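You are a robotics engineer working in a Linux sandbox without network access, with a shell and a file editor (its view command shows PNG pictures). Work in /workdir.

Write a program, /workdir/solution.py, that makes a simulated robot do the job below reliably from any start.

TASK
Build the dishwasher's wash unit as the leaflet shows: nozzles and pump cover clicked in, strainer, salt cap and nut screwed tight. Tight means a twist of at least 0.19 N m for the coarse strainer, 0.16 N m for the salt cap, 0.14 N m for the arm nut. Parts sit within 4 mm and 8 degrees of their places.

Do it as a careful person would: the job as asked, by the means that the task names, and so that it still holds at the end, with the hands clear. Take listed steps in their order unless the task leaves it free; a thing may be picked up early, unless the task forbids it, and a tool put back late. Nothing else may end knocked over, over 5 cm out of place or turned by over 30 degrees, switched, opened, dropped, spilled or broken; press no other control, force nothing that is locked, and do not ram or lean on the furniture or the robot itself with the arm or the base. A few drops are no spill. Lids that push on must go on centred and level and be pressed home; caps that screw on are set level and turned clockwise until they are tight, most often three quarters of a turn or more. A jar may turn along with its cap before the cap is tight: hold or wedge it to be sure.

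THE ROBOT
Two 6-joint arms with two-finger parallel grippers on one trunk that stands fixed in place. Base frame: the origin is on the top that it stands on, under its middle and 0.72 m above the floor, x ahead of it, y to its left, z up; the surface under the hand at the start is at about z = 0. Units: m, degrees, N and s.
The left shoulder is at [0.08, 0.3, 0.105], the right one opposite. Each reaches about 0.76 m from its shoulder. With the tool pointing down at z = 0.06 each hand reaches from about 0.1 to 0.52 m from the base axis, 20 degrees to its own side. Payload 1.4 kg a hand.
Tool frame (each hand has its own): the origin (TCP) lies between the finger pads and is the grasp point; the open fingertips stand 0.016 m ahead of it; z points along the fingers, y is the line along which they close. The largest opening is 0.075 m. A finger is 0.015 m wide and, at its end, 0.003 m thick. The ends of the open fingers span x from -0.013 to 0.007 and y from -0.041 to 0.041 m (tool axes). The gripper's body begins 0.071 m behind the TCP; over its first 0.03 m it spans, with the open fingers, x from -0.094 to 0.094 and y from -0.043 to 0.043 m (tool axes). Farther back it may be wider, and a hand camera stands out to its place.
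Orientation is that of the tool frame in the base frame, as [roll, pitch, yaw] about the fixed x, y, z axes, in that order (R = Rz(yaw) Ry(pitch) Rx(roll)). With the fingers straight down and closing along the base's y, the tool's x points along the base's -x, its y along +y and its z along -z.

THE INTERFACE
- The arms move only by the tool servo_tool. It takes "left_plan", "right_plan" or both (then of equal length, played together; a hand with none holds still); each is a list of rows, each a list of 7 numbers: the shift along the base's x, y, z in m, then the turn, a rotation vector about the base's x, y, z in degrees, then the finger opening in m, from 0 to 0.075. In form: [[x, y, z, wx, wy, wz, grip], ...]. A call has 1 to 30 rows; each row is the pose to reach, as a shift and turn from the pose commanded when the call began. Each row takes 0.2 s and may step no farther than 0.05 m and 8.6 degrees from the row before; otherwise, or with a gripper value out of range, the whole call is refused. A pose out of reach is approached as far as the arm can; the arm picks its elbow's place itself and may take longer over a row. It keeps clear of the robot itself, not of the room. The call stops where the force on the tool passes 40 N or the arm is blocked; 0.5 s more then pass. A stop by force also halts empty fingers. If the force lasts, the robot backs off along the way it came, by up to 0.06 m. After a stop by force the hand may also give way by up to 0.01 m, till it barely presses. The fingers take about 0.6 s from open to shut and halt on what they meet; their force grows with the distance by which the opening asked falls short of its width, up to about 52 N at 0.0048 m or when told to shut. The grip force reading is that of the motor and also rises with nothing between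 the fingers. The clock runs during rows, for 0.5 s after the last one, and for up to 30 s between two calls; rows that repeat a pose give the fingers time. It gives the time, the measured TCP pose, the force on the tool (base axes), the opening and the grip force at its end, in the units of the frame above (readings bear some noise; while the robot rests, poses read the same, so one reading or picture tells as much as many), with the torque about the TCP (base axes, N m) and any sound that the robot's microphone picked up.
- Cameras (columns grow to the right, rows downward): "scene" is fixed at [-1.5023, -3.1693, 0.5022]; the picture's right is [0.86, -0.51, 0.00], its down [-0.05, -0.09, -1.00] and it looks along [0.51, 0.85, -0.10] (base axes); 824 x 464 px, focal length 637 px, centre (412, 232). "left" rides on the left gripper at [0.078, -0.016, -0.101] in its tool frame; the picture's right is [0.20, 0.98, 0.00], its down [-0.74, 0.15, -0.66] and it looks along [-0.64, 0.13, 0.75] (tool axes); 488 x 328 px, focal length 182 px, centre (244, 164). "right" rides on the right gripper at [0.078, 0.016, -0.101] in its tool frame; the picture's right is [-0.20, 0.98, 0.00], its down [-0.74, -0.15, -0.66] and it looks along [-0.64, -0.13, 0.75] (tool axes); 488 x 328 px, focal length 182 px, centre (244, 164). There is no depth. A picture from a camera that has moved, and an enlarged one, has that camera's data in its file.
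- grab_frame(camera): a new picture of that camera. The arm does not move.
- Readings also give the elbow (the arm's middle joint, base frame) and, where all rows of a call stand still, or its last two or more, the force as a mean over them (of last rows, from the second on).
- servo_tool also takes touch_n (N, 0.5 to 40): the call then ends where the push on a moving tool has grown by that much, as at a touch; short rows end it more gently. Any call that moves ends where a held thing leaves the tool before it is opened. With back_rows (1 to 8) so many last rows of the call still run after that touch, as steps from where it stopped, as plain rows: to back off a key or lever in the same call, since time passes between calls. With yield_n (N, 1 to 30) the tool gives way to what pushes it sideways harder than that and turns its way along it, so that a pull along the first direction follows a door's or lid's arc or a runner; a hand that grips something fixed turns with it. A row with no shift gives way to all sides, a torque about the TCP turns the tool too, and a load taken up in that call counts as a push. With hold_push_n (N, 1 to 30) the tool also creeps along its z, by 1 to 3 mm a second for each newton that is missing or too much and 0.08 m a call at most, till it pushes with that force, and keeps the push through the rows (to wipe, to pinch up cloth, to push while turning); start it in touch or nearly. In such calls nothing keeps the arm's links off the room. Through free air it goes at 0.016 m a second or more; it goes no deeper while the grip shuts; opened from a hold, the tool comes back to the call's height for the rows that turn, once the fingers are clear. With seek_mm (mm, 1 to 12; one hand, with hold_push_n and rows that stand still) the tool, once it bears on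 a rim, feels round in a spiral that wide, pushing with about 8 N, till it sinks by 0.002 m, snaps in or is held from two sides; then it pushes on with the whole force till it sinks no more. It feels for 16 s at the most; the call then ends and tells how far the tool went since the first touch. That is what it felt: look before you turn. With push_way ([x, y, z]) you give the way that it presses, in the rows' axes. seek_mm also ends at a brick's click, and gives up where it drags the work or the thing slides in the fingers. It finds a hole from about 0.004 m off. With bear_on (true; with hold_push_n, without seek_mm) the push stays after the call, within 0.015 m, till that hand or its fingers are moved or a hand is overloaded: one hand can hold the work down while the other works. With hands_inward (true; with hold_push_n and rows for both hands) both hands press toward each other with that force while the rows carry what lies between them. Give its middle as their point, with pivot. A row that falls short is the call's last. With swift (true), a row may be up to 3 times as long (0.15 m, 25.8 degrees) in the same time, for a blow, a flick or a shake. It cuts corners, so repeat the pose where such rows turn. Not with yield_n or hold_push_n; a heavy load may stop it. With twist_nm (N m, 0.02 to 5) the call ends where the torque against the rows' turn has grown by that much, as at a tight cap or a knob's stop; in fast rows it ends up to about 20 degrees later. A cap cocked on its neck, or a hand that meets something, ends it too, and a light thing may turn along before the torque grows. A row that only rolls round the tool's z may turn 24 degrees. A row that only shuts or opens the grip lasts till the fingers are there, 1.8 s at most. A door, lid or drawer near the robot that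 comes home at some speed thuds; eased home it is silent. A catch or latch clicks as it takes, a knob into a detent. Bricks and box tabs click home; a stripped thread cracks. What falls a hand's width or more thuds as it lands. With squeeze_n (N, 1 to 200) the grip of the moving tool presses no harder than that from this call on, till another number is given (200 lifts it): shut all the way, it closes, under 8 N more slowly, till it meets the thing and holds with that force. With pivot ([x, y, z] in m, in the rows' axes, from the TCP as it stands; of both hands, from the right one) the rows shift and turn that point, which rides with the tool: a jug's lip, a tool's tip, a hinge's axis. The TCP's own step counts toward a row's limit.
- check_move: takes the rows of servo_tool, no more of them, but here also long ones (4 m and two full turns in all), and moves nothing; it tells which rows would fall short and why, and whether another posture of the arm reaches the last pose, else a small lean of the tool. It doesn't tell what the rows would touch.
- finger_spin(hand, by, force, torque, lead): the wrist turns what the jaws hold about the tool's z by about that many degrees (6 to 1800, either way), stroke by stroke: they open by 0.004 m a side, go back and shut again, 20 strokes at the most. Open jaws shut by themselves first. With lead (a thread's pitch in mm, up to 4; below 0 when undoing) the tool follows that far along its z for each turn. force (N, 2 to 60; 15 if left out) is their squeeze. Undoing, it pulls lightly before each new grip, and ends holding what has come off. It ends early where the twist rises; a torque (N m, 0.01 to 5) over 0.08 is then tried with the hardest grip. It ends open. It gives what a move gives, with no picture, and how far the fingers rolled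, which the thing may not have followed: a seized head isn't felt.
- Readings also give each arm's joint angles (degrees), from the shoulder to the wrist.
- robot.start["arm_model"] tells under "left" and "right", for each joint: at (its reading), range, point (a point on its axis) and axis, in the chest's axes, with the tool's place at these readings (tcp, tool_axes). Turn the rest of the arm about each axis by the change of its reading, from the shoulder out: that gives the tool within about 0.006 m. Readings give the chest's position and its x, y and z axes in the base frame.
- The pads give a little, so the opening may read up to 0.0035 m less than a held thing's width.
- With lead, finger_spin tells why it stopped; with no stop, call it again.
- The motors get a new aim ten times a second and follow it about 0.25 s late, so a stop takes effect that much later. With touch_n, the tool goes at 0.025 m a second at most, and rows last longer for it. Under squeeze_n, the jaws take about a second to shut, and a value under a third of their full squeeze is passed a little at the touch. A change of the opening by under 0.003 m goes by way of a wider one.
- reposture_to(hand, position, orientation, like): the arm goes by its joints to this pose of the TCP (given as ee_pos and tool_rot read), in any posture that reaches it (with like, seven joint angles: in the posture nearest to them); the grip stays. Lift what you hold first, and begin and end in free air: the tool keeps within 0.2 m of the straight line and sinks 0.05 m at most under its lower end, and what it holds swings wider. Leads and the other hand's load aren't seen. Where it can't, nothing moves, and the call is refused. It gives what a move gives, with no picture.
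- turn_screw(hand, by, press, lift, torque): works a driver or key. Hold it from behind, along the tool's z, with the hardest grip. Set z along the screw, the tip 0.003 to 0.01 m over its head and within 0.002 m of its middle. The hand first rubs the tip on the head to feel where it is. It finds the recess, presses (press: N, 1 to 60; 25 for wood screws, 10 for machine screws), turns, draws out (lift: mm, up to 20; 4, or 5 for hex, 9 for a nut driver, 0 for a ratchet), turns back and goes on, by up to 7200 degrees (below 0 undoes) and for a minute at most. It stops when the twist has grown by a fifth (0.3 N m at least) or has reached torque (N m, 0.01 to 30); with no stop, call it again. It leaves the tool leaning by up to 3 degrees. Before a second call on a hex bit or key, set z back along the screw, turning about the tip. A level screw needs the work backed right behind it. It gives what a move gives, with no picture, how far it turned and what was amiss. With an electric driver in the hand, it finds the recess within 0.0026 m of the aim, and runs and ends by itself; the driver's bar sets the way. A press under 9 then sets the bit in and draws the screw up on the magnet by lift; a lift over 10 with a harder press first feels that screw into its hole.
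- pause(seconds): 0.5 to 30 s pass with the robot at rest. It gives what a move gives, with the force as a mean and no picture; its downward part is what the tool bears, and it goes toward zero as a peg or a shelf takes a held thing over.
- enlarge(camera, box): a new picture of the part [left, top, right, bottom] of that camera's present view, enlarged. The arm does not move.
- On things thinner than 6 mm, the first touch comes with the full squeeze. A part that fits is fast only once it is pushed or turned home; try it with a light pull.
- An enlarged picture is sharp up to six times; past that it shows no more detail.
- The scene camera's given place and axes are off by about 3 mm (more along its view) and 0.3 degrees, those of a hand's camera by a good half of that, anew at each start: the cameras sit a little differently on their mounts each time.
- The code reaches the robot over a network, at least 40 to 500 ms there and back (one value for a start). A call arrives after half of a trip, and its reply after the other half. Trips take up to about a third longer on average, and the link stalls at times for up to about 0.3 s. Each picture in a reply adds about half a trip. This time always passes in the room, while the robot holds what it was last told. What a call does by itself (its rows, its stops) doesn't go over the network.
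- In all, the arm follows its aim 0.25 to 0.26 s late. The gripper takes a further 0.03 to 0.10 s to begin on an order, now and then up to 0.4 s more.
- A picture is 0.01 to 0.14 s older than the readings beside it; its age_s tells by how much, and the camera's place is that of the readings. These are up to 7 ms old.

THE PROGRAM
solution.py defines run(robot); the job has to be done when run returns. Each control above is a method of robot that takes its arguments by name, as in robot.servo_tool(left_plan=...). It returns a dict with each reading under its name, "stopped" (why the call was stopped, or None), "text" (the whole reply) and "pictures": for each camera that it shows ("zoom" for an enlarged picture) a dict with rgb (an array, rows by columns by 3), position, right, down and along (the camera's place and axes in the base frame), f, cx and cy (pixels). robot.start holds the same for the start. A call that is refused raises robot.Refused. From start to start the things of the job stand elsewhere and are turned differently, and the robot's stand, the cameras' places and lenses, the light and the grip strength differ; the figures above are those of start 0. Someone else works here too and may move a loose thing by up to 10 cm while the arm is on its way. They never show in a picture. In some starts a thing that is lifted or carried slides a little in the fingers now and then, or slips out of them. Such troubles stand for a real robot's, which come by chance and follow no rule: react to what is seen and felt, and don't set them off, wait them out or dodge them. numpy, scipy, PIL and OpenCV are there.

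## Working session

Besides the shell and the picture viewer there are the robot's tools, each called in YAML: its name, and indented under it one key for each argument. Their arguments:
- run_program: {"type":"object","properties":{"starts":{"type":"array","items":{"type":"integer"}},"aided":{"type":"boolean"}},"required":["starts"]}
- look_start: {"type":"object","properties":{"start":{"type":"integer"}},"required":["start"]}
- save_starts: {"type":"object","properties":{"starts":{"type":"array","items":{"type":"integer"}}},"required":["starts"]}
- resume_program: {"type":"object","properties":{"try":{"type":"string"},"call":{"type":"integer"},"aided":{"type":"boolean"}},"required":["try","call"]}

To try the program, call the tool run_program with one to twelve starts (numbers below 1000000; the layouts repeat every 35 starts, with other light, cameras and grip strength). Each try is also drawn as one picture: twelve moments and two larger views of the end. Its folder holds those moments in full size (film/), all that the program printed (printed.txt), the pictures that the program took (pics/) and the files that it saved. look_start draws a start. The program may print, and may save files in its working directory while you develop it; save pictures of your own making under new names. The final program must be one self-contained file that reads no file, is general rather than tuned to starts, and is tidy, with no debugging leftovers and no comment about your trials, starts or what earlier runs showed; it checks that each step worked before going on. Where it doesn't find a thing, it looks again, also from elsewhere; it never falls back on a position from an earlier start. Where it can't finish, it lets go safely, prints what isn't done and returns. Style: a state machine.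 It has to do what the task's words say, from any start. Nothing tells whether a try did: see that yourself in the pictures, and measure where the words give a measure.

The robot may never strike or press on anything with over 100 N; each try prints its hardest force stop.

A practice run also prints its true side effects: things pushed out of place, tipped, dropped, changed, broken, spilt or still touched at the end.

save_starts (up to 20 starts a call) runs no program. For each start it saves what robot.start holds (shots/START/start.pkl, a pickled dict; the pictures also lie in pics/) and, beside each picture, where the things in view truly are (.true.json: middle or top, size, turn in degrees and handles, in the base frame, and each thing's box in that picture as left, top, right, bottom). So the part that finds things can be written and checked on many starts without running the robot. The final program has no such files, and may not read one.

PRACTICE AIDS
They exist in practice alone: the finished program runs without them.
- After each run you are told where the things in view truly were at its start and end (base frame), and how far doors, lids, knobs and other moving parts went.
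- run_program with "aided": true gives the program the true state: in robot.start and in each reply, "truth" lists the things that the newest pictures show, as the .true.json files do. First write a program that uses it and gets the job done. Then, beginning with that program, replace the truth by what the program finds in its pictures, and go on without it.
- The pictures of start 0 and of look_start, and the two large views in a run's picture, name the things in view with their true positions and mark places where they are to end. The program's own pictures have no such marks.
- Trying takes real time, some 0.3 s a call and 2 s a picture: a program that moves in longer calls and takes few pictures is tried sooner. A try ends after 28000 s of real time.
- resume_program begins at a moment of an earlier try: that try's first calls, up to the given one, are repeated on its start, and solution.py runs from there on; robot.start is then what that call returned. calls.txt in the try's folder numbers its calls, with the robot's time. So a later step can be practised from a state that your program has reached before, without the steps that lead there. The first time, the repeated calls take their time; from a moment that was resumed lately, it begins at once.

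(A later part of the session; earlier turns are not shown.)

```bash
cd /workdir; cat src/e_plan.py src/f_hand.py
```

```text
# ---------------------------------------------------------------- room to move

FULL_OPENING = 75.
ROBOT_BLOCKS = [(0, 0, 0, 0, 56, 0, 85), (-15, 0, 0, 0, 30, 0, 700)]
ROBOT_BLOCKS += [(x, y, *row) for x, y, _ in BASE.values()
                 for row in ((42, 106, 0, 0, 36), (0, 0, 68, 62, 122), (0, 0, 50, 0, 165))]
UNFIT = 1e3


def hand_balls(hand, opening):
    """The hand as balls in the tool's frame: x, y, z, radius and the clearance wanted."""
    balls = []
    for z in 16, 11, 4, -5, -15, -25, -35, -45, -53:
        back = np.interp(z, [-51, -45, -33, 16], [-94, -72, -52, -2.5])
        thickness = np.interp(z, [-55, -15, 16], [24, 6.5, 2.5])
        wanted = np.interp(z, [-45, -10, 16], [12, 6, 3.5])
        balls += [(x, side * (opening / 2 + y), z, 0, wanted) for side in (1, -1)
                  for x in np.linspace(back, 7.5, int((7.5 - back) / 13) + 2) for y in (0, thickness)]
    balls += [(x, y, -75, 11, 12) for x in np.linspace(-88, -1, 7) for y in np.linspace(-39, 39, 6)]
    balls += [(-44, 0, z, 32, 14) for z in (-105, -135, -165)]
    y = MOUNT[hand][1, 3]
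    balls += [(85, y, -109, 19, 14)] + [(x, y * x / 85, -117, 10, 14) for x in np.linspace(-10, 65, 6)]
    return np.array(balls)


def load_balls(kind, held):
    """A held part as balls in the tool's frame."""
    if kind is WASH_ARM:
        points, radius = [(x, y, 7) for x in np.linspace(-173, 173, 25) for y in (-11, 11) if abs(x) > 40], 7
    else:
        radius = min(kind.radius, kind.height / 2, 8)
        ring = rot(2, np.arange(0, 360, 36.)) @ [kind.radius - radius, 0, 0]
        points = np.vstack([ring + UP * z for z in (radius, kind.height - radius)])
    return np.c_[place(held, points), np.tile([radius, 10], (len(points), 1))]


def sideways(points, rows):
    """From points (..., 3) to the obstacles' outlines, below zero inside; the obstacles make the last axis."""
    points, rows = points[..., None].astype(np.float32), rows.astype(np.float32).T
    x, y, c, s = points[..., 0, :] - rows[0], points[..., 1, :] - rows[1], np.cos(rows[2] * RAD), np.sin(rows[2] * RAD)
    u, v = abs(c * x + s * y) - rows[3], abs(c * y - s * x) - rows[4]
    return np.hypot(u.clip(0), v.clip(0)) + np.maximum(u, v).clip(None, 0) - rows[5]


def distances(points, rows):
    side, z = sideways(points, rows), points[..., 2:]
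    height = np.float32(np.maximum(z - rows[:, 7], np.where(rows[:, 6] > 30, rows[:, 6], -99) - z))
    return np.hypot(side.clip(0), height.clip(0)) + np.maximum(side, height).clip(None, 0)


def from_segment(points, a, b):
    way = (b - a)[..., None, :]
    off = points - a[..., None, :]
    return norm(off - ((off * way).sum(-1) / (way * way).sum(-1)).clip(0, 1)[..., None] * way)


def tightness(clear, wanted):
    """Cost of a clearance: nothing beyond twice what is wanted, steep past the touch."""
    share = clear / wanted
    return .1 * (2 - share).clip(0) + wanted * (1 - share).clip(0) ** 2 + 4 * (-clear).clip(0)


class Room:
    """The obstacles as now known. Past the patch of table that the kit covers, nothing is known."""

    def __init__(self, calibration, obstacles, patch, setbacks=()):
        self.calibration, self.obstacles, self.setbacks = calibration, obstacles, setbacks
        self.fence = ConvexHull(patch).equations

    def outside(self, points):
        return (points[..., :2] @ self.fence[:, :2].T + self.fence[:, 2]).max(-1)

    def cost(self, hand, poses, balls, limit=UNFIT):
        """How bad each tool pose is, by joint limits, clearances and reaching into the unknown."""
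        shape, poses = poses.shape[:-2], poses.reshape(-1, 4, 4)
        q = self.calibration.joints(hand, poses)
        free = slack(q)
        costs = np.where(free > 1, 3 * (1 - free / 12).clip(0) ** 2 + .3 * (1 - free / 40).clip(0), UNFIT)
        fit = np.flatnonzero(costs < limit)
        for k in np.array_split(fit, len(fit) // 100 + 1) if len(fit) else ():
            costs[k] += self.crowding(hand, poses[k], q[k], balls)
        for T in self.setbacks:
            costs += 5 * np.exp(-(norm(poses[:, :3, 3] - T[:3, 3]) / 50) ** 2
                                - ((poses - T)[:, :3, :3] ** 2).sum((1, 2)) / .2)
        return costs.clip(None, UNFIT).reshape(shape)

    def crowding(self, hand, poses, q, balls):
        joints, link, _ = chain(q + self.calibration.joint_error(hand, q))
        joints = place(self.calibration.stand(hand), joints)
        shoulder, elbow, wrist, roll = np.moveaxis(joints, 1, 0)
        points = place(poses, balls[:, :3])
        cost = tightness(from_segment(points, shoulder, elbow) - balls[:, 3] - 44, 14).max(1)
        arm = np.stack([wrist, roll, roll + 72 * link[:, :, 2], (elbow + 3 * wrist) / 4], 1)
        points = np.concatenate([points, arm], 1)
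        radii, wanted = np.r_[balls[:, 3], [36] * 4], np.r_[balls[:, 4], [20] * 4]
        cost += tightness(points[..., 2] - radii, wanted).max(1)
        reach = norm(points[..., :2] - poses[:, None, :2, 3]).max() + 30
        near = self.obstacles[sideways(poses[:, :3, 3], self.obstacles).min(0) < reach + 30]
        low = points[..., 2].min(0) - radii < near[:, 7, None] + 2 * wanted
        for row, k in zip(near, low):
            if k.any():
                cost += tightness(distances(points[:, k], row[None])[..., 0] - radii[k], wanted[k]).max(1)
        height = points[..., 2] - radii
        beyond = self.outside(points) + radii - np.interp(height, [0, 125, 170, 300], [25, 30, 80, 130])
        return cost + (beyond.max(1).clip(0) / 25) ** 2


# ---------------------------------------------------------------- the hands

CLEAR_SIGHT = unit(np.array([0, -.49, 1]))  # in the camera's frame, away from the fingers
SAFE_HEIGHT = 165.


class Trouble(Exception):
    """A step did not go as meant."""


class Astray(Trouble):
    """The plate is not where it was."""


class Link:
    """The robot, its newest readings and the clicks it has heard."""

    def __init__(self, robot):
        self.robot, self.readings, self.clicks = robot, robot.start, 0
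        self.calls, self.pictures, self.truth = 0, [], {}  #dbg

    def call(self, name, **arguments):
        try:
            reply = getattr(self.robot, name)(**arguments)
        except self.robot.Refused as refusal:
            raise Trouble(f'{name} was refused: {refusal}')
        if 'left_ee_pos' in reply:
            self.readings = reply
        self.clicks += bool(re.search(r'heard:.*(snap|click)', reply['text']))
        watch(self, name, arguments, reply)  #dbg
        return reply


class Hand:
    def __init__(self, name, link, calibration):
        self.name, self.link, self.calibration = name, link, calibration
        self.jaws = FULL_OPENING
        self.load, self.held = None, None
        self.wood = USUAL_WOOD
        self.strain = np.zeros(6)  # by how much the joints have fallen behind their orders
        self.setbacks = []  # tool poses at which something went wrong

    def reading(self, what):
        return self.link.readings[f'{self.name}_{what}']

    @property
    def read_pose(self):
        R = Rotation.from_euler('xyz', self.reading('tool_rot'), degrees=True).as_matrix()
        return pose(1e3 * np.array(self.reading('ee_pos')), R)

    @property
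    def q(self):
        return solve(pose(-BASE[self.name]) @ self.read_pose)

    @property
    def tool(self):
        return self.calibration.tool(self.name, self.q)

    @property
    def opening(self):
        return 1e3 * self.reading('opening')

    @property
    def push(self):
        """The upward force on the tool."""
        return self.link.readings.get(f'{self.name}_mean force', self.reading('wrist_force'))[2]

    @property
    def carried(self):
        """The pose of what it holds."""
        return self.tool @ self.held

    def grips(self, kind):
        return self.jaws == 0 and -5 < self.opening - kind.width < 2.5

    def balls(self, opening=None):
        if self.load is None:
            return hand_balls(self.name, self.opening if opening is None else opening)
        return np.vstack([hand_balls(self.name, self.load.kind.width), load_balls(self.load.kind, self.held)])

    def as_read(self, poses):
        q = self.calibration.joints(self.name, np.array(poses))
        if np.isnan(q).any():
            raise Trouble('a pose is out of reach')
        return pose(BASE[self.name]) @ chain(q)[2]

    def rows(self, poses, origin, opening):
        shifts, turns = (poses[:, :3, 3] - origin[:3, 3]) / 1e3, turn_of(poses[:, :3, :3] @ origin[:3, :3].T)
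        return {self.name + '_plan': np.c_[shifts, turns, np.full(len(poses), opening / 1e3)].tolist()}

    def follow(self, poses, step=46., hold=0, **options):
        """Runs through tool poses in rows no longer than step; whether a stop that was asked for ended it."""
        origin = self.read_pose
        path = [origin]
        for T in self.as_read(poses):
            last = path[-1]
            count = max(norm(T[:3, 3] - last[:3, 3]) / step, norm(turn_of(T[:3, :3] @ last[:3, :3].T)) / 8.2)
            path += list(between(last, T, max(1, int(np.ceil(count)))))
        path, stopped = np.array(path[1:] + path[-1:] * hold), None
        while len(path) and not stopped:
            stopped = self.link.call('servo_tool', **self.rows(path[:30], origin, self.jaws), **options)['stopped']
            origin, path = path[:30][-1], path[30:]
        self.strain = np.zeros(6) if stopped else self.strain + solve(pose(-BASE[self.name]) @ origin) - self.q
        if self.load and self.opening < self.load.kind.width / 2 or stopped and 'amount asked' not in stopped:
            raise Trouble(f"the {self.name} hand was stopped: {stopped or 'it is empty'}")
        return bool(stopped)

    def settle(self, T, within=.7, tries=3):
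        """Nudges the free tool till it stands at T."""
        for _ in range(tries):
            if norm((T - self.tool)[:2, 3]) > within or abs((T - self.tool)[2, 3]) > 2 * within:
                self.follow([T])
                log('  settle', (self.tool - T)[:3, 3])  #dbg
        self.strain = np.zeros(6)

    def relax(self, T):
        """Takes back the push that has built up since the tool was settled, and rests at T."""
        self.follow([self.calibration.tool(self.name, self.calibration.joints(self.name, T) - self.strain)], hold=1)

    def shut(self, squeeze):
        self.jaws = 0
        self.follow([self.tool], squeeze_n=squeeze)

    def open(self, opening):
        self.jaws, self.load = opening, None
        self.follow([self.tool], hold=1)

    def allowed(self, poses, opening):
        """Whether the robot would let the arm take these poses, coming from where it is."""
        way = self.sweep(self.tool, poses[0])
        way = np.concatenate([way[::len(way) // 20 + 2], poses])
        text = self.link.call('check_move', **self.rows(self.as_read(way), self.read_pose, opening))['text']
        short = re.search(r'fall short:([^(]*)', text)
        if short: log('not allowed', len(way), text[:200])  #dbg
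        return not short or max(map(int, re.findall(r'\d+', short[1])), default=0) <= len(way) - len(poses)

    def snap(self, point=None, size=None):
        """A picture; with a point, an enlarged one that spans `size` round it."""
        if point is None:
            reply = self.link.call('grab_frame', camera=self.name)
        else:
            Q = place(inv(self.calibration.camera(self.name, self.q)), point)
            depth = max(Q[2], 1)
            span = np.clip(size * FOCAL * norm(Q) / depth ** 2, 55, FRAME[1]) * FRAME / FRAME[1]
            corner = np.clip(FRAME / 2 + FOCAL * Q[:2] / depth - span / 2, 0, FRAME - span)
            reply = self.link.call('enlarge', camera=self.name, box=np.r_[corner, corner + span].astype(int).tolist())
        picture = Picture(next(iter(reply['pictures'].values())), self.name, self.opening, self.calibration)
        if point is None:
            self.wood = wood_shade(picture, self.wood)
        picture.wood = self.wood
        keep(self.link, picture)  #dbg
        return picture

    def lookout(self, inward, radius, z):
        """The steepest tool pose at a place given by the arm's swing toward the other arm, radius and height."""
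        point = BASE[self.name] + rot(2, -inward if self.name == 'left' else inward) @ [radius, 0, z]
        poses = aimed(self.name, point, np.arange(4, 60, 2.))
        return poses[np.argmax(slack(self.calibration.joints(self.name, poses)) > 4)]

    def watching(self, point, distance, elevation, yaw):
        """A tool pose, over everything on the table, that shows a point well; None if there is none."""
        R = rot(2, yaw) @ aimed(self.name, point, np.arange(-30, 80, 2.))[:, :3, :3]
        sight = R @ MOUNT[self.name][:3, :3] @ CLEAR_SIGHT
        poses = pose(point - distance * sight - R @ MOUNT[self.name][:3, 3], R)
        fit = (slack(self.calibration.joints(self.name, poses)) > 3) & (poses[:, 2, 3] > SAFE_HEIGHT)
        fit &= norm((poses[:, :3, 3] - BASE[self.name])[:, :2]) > 150
        return poses[fit][abs(angle(-sight[fit], UP) + elevation - 90).argmin()] if fit.any() else None

    def raised(self, T, z, radius=0):
        """T taken up to a height and out to a radius, leaning outward as far as the reach needs."""
        offset = (T[:3, 3] - BASE[self.name]) * [1, 1, 0]
        way = unit(offset) * max(0, radius - norm(offset)) + UP * max(0, z - T[2, 3])
        leans = np.arange(0, 60, 3.)[:, None] * np.cross(unit(offset), UP)
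        poses = pose(T[:3, 3] + way, turn(leans) @ T[:3, :3])
        free = slack(self.calibration.joints(self.name, poses))
        return poses[np.argmax(free >= 3)] if way.any() and free.max() >= 3 else T

    def sweep(self, A, B):
        """Poses from A to B with all joints turning evenly, about a row apart."""
        qa, qb = self.calibration.joints(self.name, np.array([A, B]))
        if np.isnan(qa + qb).any():
            raise Trouble('a pose is out of reach')
        fine = self.calibration.tool(self.name, np.linspace(qa, qb, 80))
        steps = twist_of(inv(fine[:-1]) @ fine[1:])
        rows = np.r_[0, np.cumsum(np.maximum(norm(steps[:, :3]) / 42, norm(steps[:, 3:]) / 7.6))]
        t = np.interp(np.linspace(0, rows[-1], int(rows[-1]) + 2)[1:], rows, np.linspace(0, 1, 80))
        return self.calibration.tool(self.name, qa + t[:, None] * (qb - qa))

    def route(self, goal, room, opening=None):
        """The best way to a pose: up, across and down again."""
        start, balls = self.tool, self.balls(opening)
        wide, options = balls + [0, 0, 0, 10, 0], []
        heights = [0] + [z for z in range(70, 260, 30) if z > min(start[2, 3], goal[2, 3])]
        close = min(norm((T[:3, 3] - BASE[self.name])[:2]) for T in (start, goal)) < 220
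        for z, radius in [(z, radius) for z in heights for radius in (0, 180, 250)[:1 + 2 * close]]:
            A, B = self.raised(start, z, radius), self.raised(goal, z, radius)
            across = self.sweep(A, B)
            dense = np.concatenate([between(P, Q, 3) for P, Q in zip([A, *across], across)])
            ends = np.concatenate([between(start, A, 8), between(B, goal, 8)])
            away = np.minimum(norm(dense[:, :3, 3] - start[:3, 3]), norm(dense[:, :3, 3] - goal[:3, 3])) > 25
            cost = room.cost(self.name, np.concatenate([ends, dense[~away]]), balls).max()
            cost += room.cost(self.name, dense[away], wide).max(initial=0) + z / 250
            options.append((cost, ([] if A is start else [A]) + list(across) + ([] if B is goal else [goal])))
        return min(options, key=lambda option: option[0])

    def travel(self, goal, room, opening=None):
        cost, path = self.route(goal, room, opening)
        if cost > 6: log('travel', self.name, 'cost %.1f' % cost, 'top %.0f' % max(T[2, 3] for T in path))  #dbg
        if opening is not None:
            self.jaws = opening
        self.follow(path, hold=1)
        if norm((goal - self.tool)[:3, 3]) > 7: log('arrived off', (self.tool - goal)[:3, 3])  #dbg
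```

```bash
cd /workdir; cat src/j_job.py
```

```text
# ---------------------------------------------------------------- the job

SQUEEZE, FULL_SQUEEZE = 42, 200
TIGHT, FIRM = .5, .35  # N m: the twist aimed at, and the least that is accepted
PROBES = [(0, 0, 0), (1.5, 0, 0), (-1.5, 0, 0), (0, 1.5, 0), (0, -1.5, 0), (3, 0, 0), (-3, 0, 0)]  # in the tool's frame
WIGGLE = rot(2, np.arange(0, 720, 45)) @ [3, 0, 0]
PATIENCE = 14  # plans and recoveries for one part

State = Enum('State', 'FIND_PLATE CALIBRATE SURVEY NEXT LOCATE PLAN TURN_ARM APPROACH GRIP SET_DOWN CARRY LINE_UP '
                      'INSERT PRESS ENGAGE RELEASE SCREW CHECK ALIGN RECOVER GIVE_UP PARK DONE')


class Job:
    """The state machine. Each state is the method of that name, and returns the state that follows."""

    def __init__(self, robot):
        self.bench = Bench(robot)
        self.planner = Planner(self.bench)
        self.hand, self.task, self.trouble = self.bench.hands[0], None, None
        self.pictures, self.patience, self.last_seen = [], PATIENCE, None
        self.seat, self.sweep, self.probes, self.clicks, self.wanted_yaw = None, 0., 0, 0, None

    def run(self):
        state = State.FIND_PLATE
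        state = resumed(self, state)  #dbg
        while state is not State.DONE:
            entered(self, state)  #dbg
            try:
                state = getattr(self, state.name.lower())()
            except Trouble as trouble:
                self.trouble = trouble
                log('TROUBLE', state.name, trouble)  #dbg
                state = {State.GIVE_UP: State.PARK, State.PARK: State.DONE}.get(state, State.RECOVER)
        undone = [kind.name for kind in LEAFLET[len(self.bench.built):]]
        print(f"Not done: {', '.join(undone)} ({self.trouble})." if undone else 'The wash unit is built.')

    @property
    def kind(self):
        return LEAFLET[len(self.bench.built)]

    def lose(self, part):
        self.last_seen = part.middle
        self.bench.loose = [other for other in self.bench.loose if other is not part]

    # -- finding

    def find_plate(self):
        for hand in self.bench.hands:
            self.bench.park(hand)
        self.bench.find_plate(self.bench.hands)
        return State.CALIBRATE

    def calibrate(self):
        shown = [self.bench.calibrate(hand) for hand in self.bench.hands]
        if not any(shown):
            raise Astray('the sump plate is not where it was')
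        self.pictures = [] if self.bench.built else shown[0] + shown[1]
        return State.SURVEY if self.bench.patch is None else State.NEXT

    def survey(self):
        self.bench.survey(self.pictures + self.bench.look_round())
        self.pictures = []
        return State.NEXT

    def next(self):
        self.patience -= 1
        if len(self.bench.built) == len(LEAFLET):
            return State.ALIGN if self.patience > PATIENCE - 5 else State.PARK
        if self.patience < 0:
            return State.GIVE_UP
        if self.hand.load:
            return State.CARRY if self.task.rest is None else State.SET_DOWN
        if self.last_seen is not None:
            return State.LOCATE
        if not any(part.kind is self.kind for part in self.bench.loose):
            self.trouble, self.patience = f'no {self.kind.name} is to be found', self.patience - 3
            return State.SURVEY
        return State.PLAN

    def locate(self):
        point, self.last_seen = self.last_seen, None
        self.bench.search_near(self.hand, point, self.kind)
        return State.NEXT

    def plan(self):
        self.task = self.planner.plan(self.kind)
        self.hand = self.task.hand
        log('plan', self.kind.name, self.hand.name, 'cost %.1f' % self.task.cost, 'lean %.0f' % (angle(self.task.grip[:3, 2], -UP) * np.sign(self.task.grip[0, 2])), 'hole', self.task.hole, 'rest', None if self.task.rest is None else self.task.rest[:3, 3], 'at', self.task.part.middle)  #dbg
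        if self.task.cost >= UNFIT:
            self.lose(self.task.part)
            raise Trouble(f'the {self.kind.name} is out of reach')
        if self.kind in HOLES and self.task.cost > REGRASP and self.wanted_yaw is None:
            self.wanted_yaw = self.planner.better_yaw(self.task)
            if self.wanted_yaw is not None:
                return State.TURN_ARM
        return State.APPROACH

    # -- picking up and putting down

    def hover_at(self, rest, grip):
        """Takes the hand over a part's pose, from the best side that the robot allows; the pose as of that side."""
        hand, part = self.hand, self.task.part
        poses, costs = (table[0] for table in self.planner.picking(hand, part, rest, grip[None]))
        order = [k for k in np.argsort(costs)[:12] if costs[k] < min(costs.min() + 10, UNFIT)]
        if not order:
            raise Trouble(f'the place of the {part.kind.name} is out of reach')
        best = order[self.bench.first_allowed(hand, [[hovering(poses[k]), poses[k]] for k in order], part.kind.gape)]
        self.bench.go(hand, hovering(poses[best]), None if hand.load else part.kind.gape)
        return poses[best] @ inv(grip)

    def approach(self):
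        part = self.task.part
        part.pose = self.hover_at(part.pose, self.task.grip)
        seen = self.bench.recheck(self.hand, part)
        log('recheck', seen.trust, seen.middle - part.middle, 'tilt %.0f' % angle(seen.pose[:3, 2], UP), truth(self, part))  #dbg
        if seen.trust < (.55 if part.kind is WASH_ARM else LIKELY):
            self.lose(part)
            return State.NEXT
        old, new = part.pose[:3, 2], seen.pose[:3, 2]
        new = -new if part.kind.two_ended and old @ new < 0 else new
        changed = norm(seen.middle - part.middle) > 9 or angle(old, new) > 12
        R = seen.pose[:3, :3] if part.kind is WASH_ARM else swing(old, new) @ part.pose[:3, :3]
        part.pose = pose(seen.middle, R) @ pose(-part.kind.middle)
        return State.NEXT if changed else State.GRIP

    def close_on(self, T, squeeze):
        """Slides the open hand down to T and shuts it."""
        hand = self.hand
        near = between(T, hovering(T), 2)[0]
        if hand.tool[2, 3] > near[2, 3]:
            hand.follow([near])
            hand.settle(near, 1, 2)
        hand.follow([T], step=6)
        hand.settle(T, 1, 1)
        log('close', (hand.tool - T)[:3, 3], 'F', hand.push)  #dbg
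        if norm((hand.tool - T)[:3, 3]) > 4.5:
            raise Trouble('the fingers met something on their way down')
        hand.shut(squeeze)

    def grip(self):
        hand, part, kind = self.hand, self.task.part, self.kind
        T = part.pose @ self.task.grip
        self.close_on(T, SQUEEZE)
        log('shut', hand.opening, hand.reading('finger_force'))  #dbg
        if not hand.grips(kind):
            raise Trouble(f'the fingers missed the {kind.name}')
        hand.load, hand.held = part, pose((inv(hand.tool) @ T)[:3, 3] * [1, 0, 1]) @ inv(self.task.grip)
        if kind.fastens and self.at_seat():
            self.seat = pose(part.pose[:3, 3] * [1, 1, 0] + UP * kind.home, part.pose[:3, :3])
            if self.fast():
                return State.PRESS if kind.clicks else State.RELEASE
        self.lift()
        if self.bench.look_at_load(hand) < .3:
            self.task.rest = part.pose
        self.probes = 0
        return State.CARRY if self.task.rest is None else State.SET_DOWN

    def at_seat(self):
        """Whether the part in hand stands at one of the seats for it; that one is then its own."""
        holes = self.bench.free_holes(self.kind)
        apart = [norm((self.hand.carried - self.bench.seat(self.kind, hole))[:2, 3]) for hole in holes]
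        if min(apart) < 12:
            self.task.hole = holes[np.argmin(apart)]
        return min(apart) < 12

    def lift(self):
        """Raises the hand, and what it holds clear of its seat."""
        hand, height = self.hand, HOVER
        if hand.load and self.at_seat():
            height = max(self.kind.mouth + OVER_MOUTH - hand.carried[2, 3], 5)
        hand.follow([hand.raised(hand.tool, hand.tool[2, 3] + height)], step=10)

    def set_down(self):
        hand, part = self.hand, self.task.part
        if self.planner.picking(hand, part, self.task.rest, inv(hand.held)[None])[1].min() > HOPELESS:
            self.task.rest = self.planner.any_rest(hand)
        rest = self.hover_at(self.task.rest, inv(hand.held))
        self.bench.look_at_load(hand)
        T = rest @ inv(hand.held)
        hand.follow([pose(7 * UP) @ T], step=12)
        hand.settle(pose(5 * UP) @ T, 1)
        for depth in 3, 6:
            hand.follow([pose(-depth * UP) @ T], step=2, hold=1)
            if (hand.tool - T)[2, 3] > 2.5 - depth:
                break
        log('set down', (hand.tool - T)[:3, 3], 'F', hand.push)  #dbg
        hand.relax(hand.tool)
        part.pose = hand.carried
        self.let_go()
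        return State.NEXT

    def let_go(self):
        self.hand.open(self.kind.gape)
        self.hand.follow([hovering(self.hand.tool)], step=10)

    # -- fitting

    def holding_at(self, foot):
        """The tool pose that holds the part in line with its seat, its foot at this height over the plate's."""
        return pose(UP * (foot - self.kind.home)) @ self.seat @ inv(self.hand.held)

    @property
    def foot(self):
        return (self.hand.carried - self.seat)[2, 3] + self.kind.home

    def carry(self):
        hand, kind = self.hand, self.kind
        seat = self.bench.seat(kind, self.task.hole)
        costs = self.planner.seating(hand, hand.load, seat, inv(hand.held)[None])[0]
        if costs.min() > max(self.task.cost + 15, 30):
            self.task.rest = self.planner.any_rest(hand)
            return State.SET_DOWN
        last, first = stroke_range(costs)
        headings = np.arange(first, last - 1, -STEP) if kind.torque else HEADINGS[np.argsort(costs)[:8]]
        choices = [spun(seat, heading) @ inv(hand.held) for heading in headings[:12]]
        over = pose(UP * (kind.mouth + OVER_MOUTH - kind.home))
        heading = headings[self.bench.first_allowed(hand, [[over @ T, T] for T in choices], kind.gape)]
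        self.seat, self.sweep = spun(seat, heading), min(heading - last, 165)
        log('carry', 'cost %.1f' % costs.min(), 'heading', heading, self.sweep)  #dbg
        self.bench.go(hand, self.holding_at(kind.mouth + OVER_MOUTH + 4))
        return State.LINE_UP

    def line_up(self):
        hand, kind = self.hand, self.kind
        for _ in range(4):
            hand.settle(self.holding_at(kind.mouth + OVER_MOUTH), 2.5, 1)
            self.seat[:3, 3] = self.bench.sight_seat(hand, hand.load, self.task.hole)[:3, 3]
            found = self.bench.look_at_load(hand)
            if found < .3 or angle(hand.carried[:3, 2], UP) > 10:
                self.task.rest = None if found > .3 else self.planner.any_rest(hand)
                return State.NEXT
            if norm((hand.carried - self.seat)[:2, 3]) < 6 and angle(hand.carried[:3, 2], UP) < 4:
                self.seat[:2, 3] += (hand.tool[:3, :3] @ PROBES[self.probes])[:2]
                log('sight', unit(self.seat[:3, 3] + UP * (kind.mouth - kind.home) - place(hand.tool, MOUNT[hand.name][:3, 3])) * 100)  #dbg
                return State.INSERT
        raise Trouble(f'the {kind.name} cannot be lined up')

    def lower(self, foot, enough):
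        """Lowers the part's foot toward a height, with a wiggle if it sticks; whether it sank far enough."""
        T = self.holding_at(foot)
        for poses in [T], [T, *pose(WIGGLE) @ T, T]:
            self.hand.follow(poses, step=3.5, hold=1)
            log('lower', foot, (self.hand.carried - self.seat)[:2, 3], self.foot, 'F', self.hand.push, 'wiggled' * (len(poses) > 1))  #dbg
            if self.foot < enough:
                return True
        return False

    def insert(self):
        hand, kind = self.hand, self.kind
        hand.follow([self.holding_at(kind.mouth + 5)])
        hand.settle(self.holding_at(kind.mouth + 2.5))
        log('near', (hand.carried - self.seat)[:2, 3], self.foot, 'F', hand.push)  #dbg
        self.clicks, end = self.bench.link.clicks, kind.home + kind.pitch * kind.turns + kind.drop
        if not self.lower(max(kind.mouth - 6, end - 4), max(kind.mouth - 2.5, end + 3)):
            return self.back_off()
        if kind.clicks:
            return State.PRESS
        for foot in np.linspace(kind.mouth - 6, end - 2, 2 + int(kind.mouth - end) // 30)[1:] if self.foot > end + 1 else ():
            if not self.lower(foot, foot + 5):
                return self.back_off()
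        if kind.torque:
            return State.ENGAGE
        hand.relax(hand.tool)
        return State.RELEASE

    def back_off(self):
        """Lifts a part that did not go in, to try again a little aside."""
        self.hand.relax(self.hand.tool)
        self.hand.follow([self.holding_at(self.kind.mouth + OVER_MOUTH)], step=6)
        self.probes += 1
        log('BACK OFF', self.probes)  #dbg
        if self.probes < len(PROBES):
            return State.LINE_UP
        self.task.rest = self.planner.any_rest(self.hand)
        return State.SET_DOWN

    def fast(self):
        """Whether the part stays down under a light pull."""
        foot = self.foot
        self.hand.strain = np.zeros(6)
        self.hand.follow([self.holding_at(foot + 9)], step=3, hold=1)
        risen = self.foot - foot
        log('pull', risen, 'F', self.hand.push)  #dbg
        self.hand.relax(self.holding_at(foot))
        return risen < 4.5

    def press(self):
        hand, kind, push = self.hand, self.kind, self.hand.push
        for _ in range(16):
            if self.bench.link.clicks > self.clicks or hand.push - push > 13 + self.probes or self.foot < kind.home - 26:
                break
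            hand.follow([self.holding_at(self.foot - 4)], hold=2)
            log('press', (hand.carried - self.seat)[:2, 3], self.foot, 'F', hand.push)  #dbg
        hand.relax(self.holding_at(kind.home))
        log('eased', (hand.carried - self.seat)[:2, 3], self.foot, 'F', hand.push)  #dbg
        return State.RELEASE if self.bench.link.clicks > self.clicks or self.fast() else self.back_off()

    def release(self):
        hand, part = self.hand, self.task.part
        part.pose = pose(self.seat[:3, 3] + UP * (self.foot - self.kind.home) * bool(self.kind.torque), hand.carried[:3, :3])
        if part.kind is WASH_ARM:
            self.bench.arm_yaw = bearing(part.pose[:, 0]) - bearing(self.bench.calibration.plate()[:, 0])
        self.let_go()
        return State.SCREW if part.kind.torque else State.CHECK

    def check(self):
        part = self.task.part
        seat, seen = self.bench.sight_seated(self.hand, part, self.task.hole)
        off, tilt = (seen.pose - seat)[:3, 3], angle(seen.pose[:3, 2], UP)
        log('check', part.kind.name, seen.trust, off, 'tilt %.1f' % tilt, truth(self, part))  #dbg
        doubt = np.clip(2 / norm(unit(seen.eye - seen.middle)[:2]), 3, 6)  # a steep view tells little of heights
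        if seen.trust > .3 and norm(off[:2]) < 3 and off[2] < doubt and tilt < 6:
            return self.accept()
        log('TROUBLE', 'check failed', part.kind.name, seen.trust, off, tilt)  #dbg
        if seen.trust > .3:
            part.pose = seen.pose
        elif not part.kind.fastens:
            self.lose(part)
        return State.NEXT

    def accept(self):
        self.bench.loose.remove(self.task.part)
        self.bench.built.append((self.kind, self.task.hole))
        self.bench.calibration.jolt_plate((.4, .4, .2))
        self.patience, self.wanted_yaw = PATIENCE, None
        for hand in self.bench.hands:
            hand.setbacks = []
        return State.NEXT

    # -- screwing

    @property
    def twist(self):
        return self.hand.reading('ft_torque')[2]

    def tighten(self):
        """Winds on in small steps from where the twist rose; whether the part proved tight."""
        hand, axis = self.hand, self.seat[:3, 3]
        for _ in range(7):
            hand.follow([about(axis, rot(2, -2.5)) @ hand.tool], hold=2)
            log('twist', self.twist)  #dbg
            if self.twist > TIGHT:
                break
        tight = self.twist > FIRM
        hand.relax(hand.tool)
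        log('eased', self.twist)  #dbg
        return tight

    def stroke(self, start, grip, sweep):
        """Turns the gripped part clockwise from a pose; by how far, and whether it is tight."""
        hand, turned = self.hand, 0.
        for _ in range(4):
            angles = np.arange(turned + STEP, sweep + 1, STEP)
            if not len(angles):
                break
            poses = pose(-UP * (1 + angles[:, None] * self.kind.pitch / 360)) @ spun(start, -angles) @ grip
            stopped = hand.follow(poses, hold=2, twist_nm=.25)
            tight = stopped and self.tighten()
            turned = wrap(bearing(start[:, 0]) - bearing((hand.tool @ inv(grip))[:, 0]) - 90) + 90
            log('stroke', turned, tight, 'T', self.twist, 'F', hand.push, truth(self, self.task.part))  #dbg
            if tight or not stopped:
                return turned, tight
        return turned, False

    def engage(self):
        hand = self.hand
        start = pose(UP * (self.foot - self.kind.home)) @ self.seat
        turned, _ = self.stroke(start, inv(hand.held), self.sweep)
        self.seat = spun(self.seat, -turned)
        hand.relax(hand.tool)
        if turned < 45 or self.fast():
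            return State.RELEASE
        self.seat = spun(self.seat, turned)
        return self.back_off()

    def screw(self):
        part, kind = self.task.part, self.kind
        cost, hand, grip, first, last = self.planner.screwing(part)
        log('screwing', hand.name, cost, first, last, 'lean %.0f' % angle(grip[:3, 2], -UP))  #dbg
        self.hand, headings = hand, np.arange(first, first - (first - last) / 2, -STEP)
        poses = spun(pose(part.pose[:3, 3]), headings) @ grip
        best = self.bench.first_allowed(hand, [[hovering(T), T] for T in poses], kind.gape)
        first = headings[best]
        self.bench.go(hand, hovering(poses[best]), kind.gape)
        seat, seen = self.bench.sight_seated(hand, part, self.task.hole, part.pose[2, 3] - kind.home)
        self.seat = pose(seat[:3, 3])
        rise, total, proofs = np.clip((seen.pose - seat)[2, 3], 0, kind.mouth - kind.home), 0, 0
        log('on thread', seen.trust, rise)  #dbg
        while proofs < 2:
            if seen.trust < .3 or total > 360 * kind.turns + 540:
                self.lose(part)
                raise Trouble(f'the {kind.name} does not come tight')
            start = spun(pose(UP * rise) @ self.seat, first)
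            self.close_on(start @ grip, FULL_SQUEEZE)
            if not hand.grips(kind):
                raise Trouble(f'the fingers missed the {kind.name}')
            turned, tight = self.stroke(start, grip, first - last)
            total, rise = total + max(turned, 20), max(rise - turned * kind.pitch / 360, 0)
            proofs = tight * (1 + proofs * (turned < 30))
            part.pose = pose(UP * rise) @ self.seat
            hand.relax(hand.tool)
            if proofs < 2:
                hand.open(kind.gape)
                back = np.linspace(first - turned, first, 2 + int(abs(turned) / STEP))[1:]
                hand.follow(spun(pose(UP * (rise + .5)) @ self.seat, back) @ grip)
        part.pose = self.seat
        self.bench.calibration.jolt_plate((4, 4, 2.5))
        self.let_go()
        return State.CHECK

    # -- the wash arm on its spindle

    def turn_arm(self):
        bench = self.bench
        cost, self.hand, poses = self.planner.turning(self.wanted_yaw)
        log('turning', self.hand.name, cost, bench.arm_yaw, self.wanted_yaw, len(poses))  #dbg
        if cost > HOPELESS:
            return State.NEXT
        hand, yaw = self.hand, bench.arm_yaw
        bench.go(hand, hovering(poses[0]), WASH_ARM.gape)
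        picture = hand.snap()
        picture.cover([solid for part in bench.fitted() if part.pose[2, 3] > WASH_ARM.home for solid in part.pieces()])
        T, found = bench.sight_arm([picture])
        log('arm', found, bench.arm_yaw)  #dbg
        if found < .45:
            raise Astray('the wash arm is not where it was')
        if abs(bench.arm_yaw - yaw) > 2:
            return State.TURN_ARM
        hub = T[:3, 3]
        poses = about(hub, rot(2, bench.arm_yaw - yaw)) @ pose(hub - bench.seat(WASH_ARM)[:3, 3]) @ poses
        self.close_on(poses[0], 20)
        start = hand.tool
        try:
            hand.follow(poses[1:], step=14, hold=2)
        finally:
            bench.arm_yaw += wrap(turn_of(hand.tool[:3, :3] @ start[:3, :3].T)[2])
        hand.relax(hand.tool)
        hand.open(WASH_ARM.gape)
        hand.follow([hovering(hand.tool)], step=10)
        self.patience -= 1
        return State.TURN_ARM if abs(bench.arm_yaw - self.wanted_yaw) > 6 and self.patience > 6 else State.NEXT

    def align(self):
        """Leaves the wash arm along the plate, as the leaflet shows it, if it can spin there."""
        yaws = self.planner.free_yaws()
        yaw = yaws[(abs(wrap(yaws, 180)) + abs(yaws - self.bench.arm_yaw) / 100).argmin()]
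        if abs(wrap(yaw, 180)) > 6 or abs(wrap(self.bench.arm_yaw, 180)) < 4:
            return State.PARK
        self.wanted_yaw = yaw - wrap(yaw, 180)
        return State.TURN_ARM

    # -- mishaps and the end

    def recover(self):
        hand = self.hand
        self.patience -= 1
        if self.patience < 0:
            return State.GIVE_UP
        if hand.load and not hand.grips(hand.load.kind):
            hand.load.pose = hand.carried
            self.lose(hand.load)
            hand.open(FULL_OPENING)
        else:
            hand.setbacks.append(hand.tool)
            if not hand.load and hand.jaws == 0:
                hand.relax(hand.tool)
                hand.open(min(hand.opening + 20, FULL_OPENING))
        self.lift()
        return State.FIND_PLATE if isinstance(self.trouble, Astray) or self.bench.patch is None else State.NEXT

    def give_up(self):
        if self.hand.load:
            self.task.rest = self.planner.any_rest(self.hand)
            self.set_down()
        return State.PARK

    def park(self):
        for hand in self.bench.hands:
            self.bench.park(hand)
        return State.DONE


def run(robot):
    cv2.setNumThreads(1)
    Job(robot).run()
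```

```bash
cd /workdir; cat src/i_grasps.py
```

```text
# ---------------------------------------------------------------- the choice of grasps

TIP, FINGER_WAY = np.array([2.5, 0, 16]), np.array([-.37, 0, -.93])
STEP = 7.5
HEADINGS = np.arange(0, 360, STEP)
LEANS = np.r_[-180:-60:STEP, -60:60:5., 60:180:STEP]
HOVER, OVER_MOUTH = 30., 12.
REGRASP, TURNING, HOPELESS = 4., 2.5, 60.  # costs


@dataclass
class Plan:
    cost: float
    part: Part
    hand: Hand
    grip: np.ndarray
    hole: float = 0.
    rest: np.ndarray = None  # where it is put down to be grasped anew, if it cannot go to its seat at once


def grips(kind, leans=LEANS):
    """Tool poses in a part's frame, by their lean from its axis; it may be grasped from any heading with each."""
    R = rot(1, -leans) @ DOWN
    heights = np.interp(abs(leans), [60, 120], [kind.grip_at, kind.low_grip or kind.grip_at])
    depths = kind.depth * np.interp(abs(leans), [20, 50], [1, .6])
    return pose(heights[:, None] * UP - (R @ (TIP + depths[:, None] * FINGER_WAY)[..., None])[..., 0], R)


def arm_grips(offsets):
    return np.concatenate([pose([x, 0, 0]) @ grips(WASH_ARM, LEANS[abs(LEANS) < 50]) for x in offsets])


def spun(T, headings=HEADINGS):
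    return T @ pose(R=rot(2, headings))


def flipped(kind, T):
    return T @ about(kind.middle, rot(0, 180))


def sides(kind, T):
    """The poses that a part at T might as well be said to have."""
    if kind is WASH_ARM:
        return spun(T, np.array([0, 180]))
    ends = [T, flipped(kind, T)] if kind.two_ended and abs(T[2, 2]) < .6 else [T]
    return np.concatenate([spun(end, HEADINGS + bearing(end[2, :2])) for end in ends])


def hovering(T):
    """The pose from which the open hand slides down to T."""
    y = T[..., :3, 1]
    return pose(HOVER * unit(UP - y * y[..., 2:])) @ T


def longest_run(good):
    """The first and last of the longest unbroken range of HEADINGS that are good."""
    count = np.arange(2 * len(good))
    runs = (count - np.maximum.accumulate(np.where(np.tile(good, 2), -1, count))).clip(None, len(good))
    return STEP * (runs.argmax() - runs.max() + 1), STEP * runs.argmax()


def stroke_range(costs):
    return longest_run(costs < costs.min() + 2)


class Planner:
    def __init__(self, bench):
        self.bench = bench

    def working(self, hand, room, kind, poses, above, elevation, balls=None):
        """Cost of the open hand at poses and above them, where its camera should look down steeply enough."""
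        balls = hand_balls(hand.name, kind.gape) if balls is None else balls
        costs, steep = np.full(poses.shape[:-2], UNFIT), poses[..., 2, 2] < -.45
        costs[steep] = room.cost(hand.name, poses[steep], balls)
        fair = costs < HOPELESS
        sight = place(above[fair], MOUNT[hand.name][:3, 3]) - place(poses[fair], TIP)
        costs[fair] += room.cost(hand.name, above[fair], balls) + (
            (angle(sight, UP) + elevation - 90).clip(0) / 12) ** 2
        return costs

    def picking(self, hand, part, T, options):
        """Tool poses and their costs for a part at T, by grip and side."""
        poses = sides(part.kind, T) @ options[:, None]
        return poses, self.working(hand, self.bench.room(hand, part), part.kind, poses, hovering(poses), 30)

    def seating(self, hand, part, seat, options, headings=HEADINGS):
        """Cost of bringing a part home, by grip and heading."""
        kind, room = part.kind, self.bench.room(hand, part)
        placed = spun(pose(UP * kind.drop) @ seat, headings)
        poses = placed @ options[:, None]
        above = pose(UP * (kind.mouth + OVER_MOUTH - kind.home - kind.drop)) @ poses
        costs = self.working(hand, room, kind, poses, above, 35)
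        costs += ((angle(options[:, :3, 2], -UP) / 45) ** 2)[:, None]
        if kind is WASH_ARM:
            yaws = bearing(placed[:, :3, 0]) - bearing(self.bench.calibration.plate()[:, 0])
            costs += self.arm_crowding(yaws) + abs(wrap(yaws, 180)) / 90 + (abs(options[:, 0, 3]) > 40)[:, None] * 2
        return costs

    def arm_crowding(self, yaws):
        """Cost of the wash arm on the spindle at these yaws, by its nearness to the robot."""
        balls = load_balls(WASH_ARM, pose(UP * WASH_ARM.home))
        points = place(spun(self.bench.calibration.plate(), yaws), balls[:, :3])
        return tightness(distances(points, blocks(np.eye(4), ROBOT_BLOCKS)).min((1, 2)) - balls[0, 3], 10)

    def seat_table(self, part, hole, options):
        """Least cost of seating a part, by hand and grip."""
        costs = np.array([self.seating(hand, part, self.bench.seat(part.kind, hole), options)
                          for hand in self.bench.hands])
        if part.kind.torque:
            return np.apply_along_axis(lambda row: row.min() + 90 / (20 + np.ptp(stroke_range(row))), 2, costs)
        return costs.min(2)

    def rest_table(self, part, T, options):
        return np.array([self.picking(hand, part, T, options)[1].min(1) for hand in self.bench.hands])

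    def spots(self, part, hands, count):
        """Free and level places that these hands reach well."""
        grid, rows = MAP[::4, ::4].reshape(-1, 3), self.bench.obstacles((part,))
        apart, flat = sideways(grid, rows) - part.kind.size / 2, rows[:, 7] < 10
        clear = apart[:, ~flat].min(1)
        level = ((apart[:, flat] > 10) | (apart[:, flat] < -10 - part.kind.size)).all(1)
        radii = np.array([norm(grid - BASE[hand.name]) for hand in hands])
        costs = (((radii - 320).clip(0) / 100) ** 2 + ((240 - radii).clip(0) / 50) ** 2).sum(0)
        costs += 3 * (1 - clear / 90).clip(0) ** 2
        costs[~level | (clear < 15) | (self.bench.room(hands[0]).outside(grid) > -50)] = UNFIT
        chosen = []
        while len(chosen) < count and costs.min() < UNFIT:
            spot = grid[costs.argmin()]
            chosen.append(spot + UP * self.bench.floor(spot))
            costs[norm(grid - spot) < 60] = UNFIT
        return chosen

    def plan(self, kind):
        """The cheapest start toward the next seat for a part of this kind."""
        hands = self.bench.hands
        options = arm_grips((0, 67, -67)) if kind is WASH_ARM else grips(kind)
        tables = [(self.rest_table(part, part.pose, options), part) for part in self.bench.loose if part.kind is kind]
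        here, part = min(tables, key=lambda entry: entry[0].min())
        tables = [(self.seat_table(part, hole, options), hole) for hole in self.bench.free_holes(kind)]
        seat, hole = min(tables, key=lambda entry: min((here + entry[0]).min(), entry[0].min() + REGRASP + 2))
        first, last = (hands[table.min(1).argmin()] for table in (here, seat))
        rests, tables, onward, via = [], [], seat, seat[None]
        for extra in self.rests(part, first, last) if kind is not WASH_ARM else ():
            if (here + onward).min() < here.min() + seat.min() + REGRASP * (1 + bool(rests)) + 1 + 2 * bool(rests):
                break
            rests += extra
            tables += [self.rest_table(part, T, options) for T in extra]
            for _ in range(3 * bool(rests)):
                via = np.array([seat] + [table + (table + onward).min() + REGRASP for table in tables])
                onward = via.min(0)
        way, hand, grip = np.unravel_index((here + via).argmin(), via.shape)
        return Plan((here + via).min(), part, hands[hand], options[grip], hole, rests[way - 1] if way else None)

    def rests(self, part, first, last):
        """Poses to put a part down in: first upright between the hands, then near the first one and lying too."""
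        yield [pose(spot) for spot in self.spots(part, [first, last], 4)]
        spots, kind = self.spots(part, [first], 2), part.kind
        lying = [pose(spot + UP * kind.rise(R[:, 2]), R) @ pose(-kind.middle) for spot in spots
                 for R in rot(2, bearing(spot - BASE[first.name]) + np.arange(0, 360, 45)) @ rot(1, 100)]
        yield [pose(spot) for spot in spots + self.spots(part, [last], 2)] + lying

    def any_rest(self, hand):
        """The pose in which a hand can best put down what it holds."""
        part, grip = hand.load, inv(hand.held)[None]
        groups = self.rests(part, hand, hand) if part.kind is not WASH_ARM else ()
        rests = [part.pose] + [T for group in groups for T in group]
        return min(rests, key=lambda T: self.picking(hand, part, T, grip)[1].min() + 3 * (T[2, 2] < .9))

    def free_yaws(self):
        """The yaws to which the wash arm can be spun without meeting the robot."""
        yaws = self.bench.arm_yaw + np.arange(-180, 181, STEP)
        costs, middle = self.arm_crowding(yaws), len(yaws) // 2
        free = costs < max(.5, costs[middle] + .01)
        return yaws[middle - free[middle::-1].cumprod().sum() + 1:middle + free[middle:].cumprod().sum()]

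    def better_yaw(self, plan):
        """A yaw of the wash arm that brings its free holes much nearer to a nozzle's hand, or None."""
        kind, bench = plan.part.kind, self.bench
        options, yaws = grips(kind, np.arange(-10, 41, 12.5)), self.free_yaws()
        room, balls = bench.room(plan.hand, WASH_ARM, *HOLES), hand_balls(plan.hand.name, kind.gape)
        holes = pose([(hole, 0, kind.mouth + OVER_MOUTH) for hole in bench.free_holes(kind)])
        poses = spun((spun(bench.calibration.plate(), yaws)[:, None] @ holes)[:, :, None], HEADINGS[::4])
        poses = poses[:, :, None] @ options[:, None]
        costs = room.cost(plan.hand.name, poses, balls) * 2 + (angle(poses[..., :3, 2], -UP) / 30) ** 2
        costs = costs.min((2, 3)).clip(None, REGRASP + 3)
        best = (costs.mean(1) + abs(yaws - bench.arm_yaw) / 180).argmin()
        now = abs(yaws - bench.arm_yaw).argmin()
        return yaws[best] if costs[best].min() + TURNING < costs[now].min() else None

    def turning(self, yaw):
        """The hand and tool poses that spin the wash arm toward a yaw, as far as one grasp can."""
        bench, choices = self.bench, []
        yaws = np.linspace(bench.arm_yaw, yaw, int(abs(yaw - bench.arm_yaw) / STEP) + 2)
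        options = arm_grips((0, 67, -67, 105, -105, 143, -143))
        options = np.concatenate(spun(pose(UP * (WASH_ARM.home + 2)), np.array([0, 180]))[:, None] @ options)
        poses = spun(bench.calibration.plate(), yaws) @ options[:, None]
        for hand in bench.hands:
            costs = self.working(hand, bench.room(hand, WASH_ARM, *HOLES), WASH_ARM, poses, hovering(poses), 30)
            totals = np.maximum.accumulate(costs, 1) + abs(yaws - yaw) / 20 + TURNING * (yaws != yaw)
            totals = totals[:, 1:] + ((angle(options[:, :3, 2], -UP) / 45) ** 2)[:, None]
            grip, end = np.unravel_index(totals.argmin(), totals.shape)
            choices.append((totals.min(), hand, poses[grip, :end + 2]))
        return min(choices, key=lambda choice: choice[0])

    def screwing(self, part):
        """The hand, grip and range of headings for the longest strokes on a part that sits on its thread."""
        options, choices = grips(part.kind, LEANS[abs(LEANS) < 50]), []
        for hand in self.bench.hands:
            poses = spun(pose(part.pose[:3, 3])) @ options[:, None]
            low = pose(UP * (part.kind.home - part.pose[2, 3])) @ poses
            costs = self.working(hand, self.bench.room(hand, part), part.kind, low, pose(UP * 5) @ poses, 0)
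            for grip, row in zip(options, costs):
                last, first = stroke_range(row)
                spare = max(0, first - last - 165) / 2
                cost = row.min() + 400 / (5 + min(first - last, 165)) + (angle(grip[:3, 2], -UP) / 25) ** 2
                choices.append((cost, hand, grip, first - spare, last + spare))
        return min(choices, key=lambda choice: choice[0])
```

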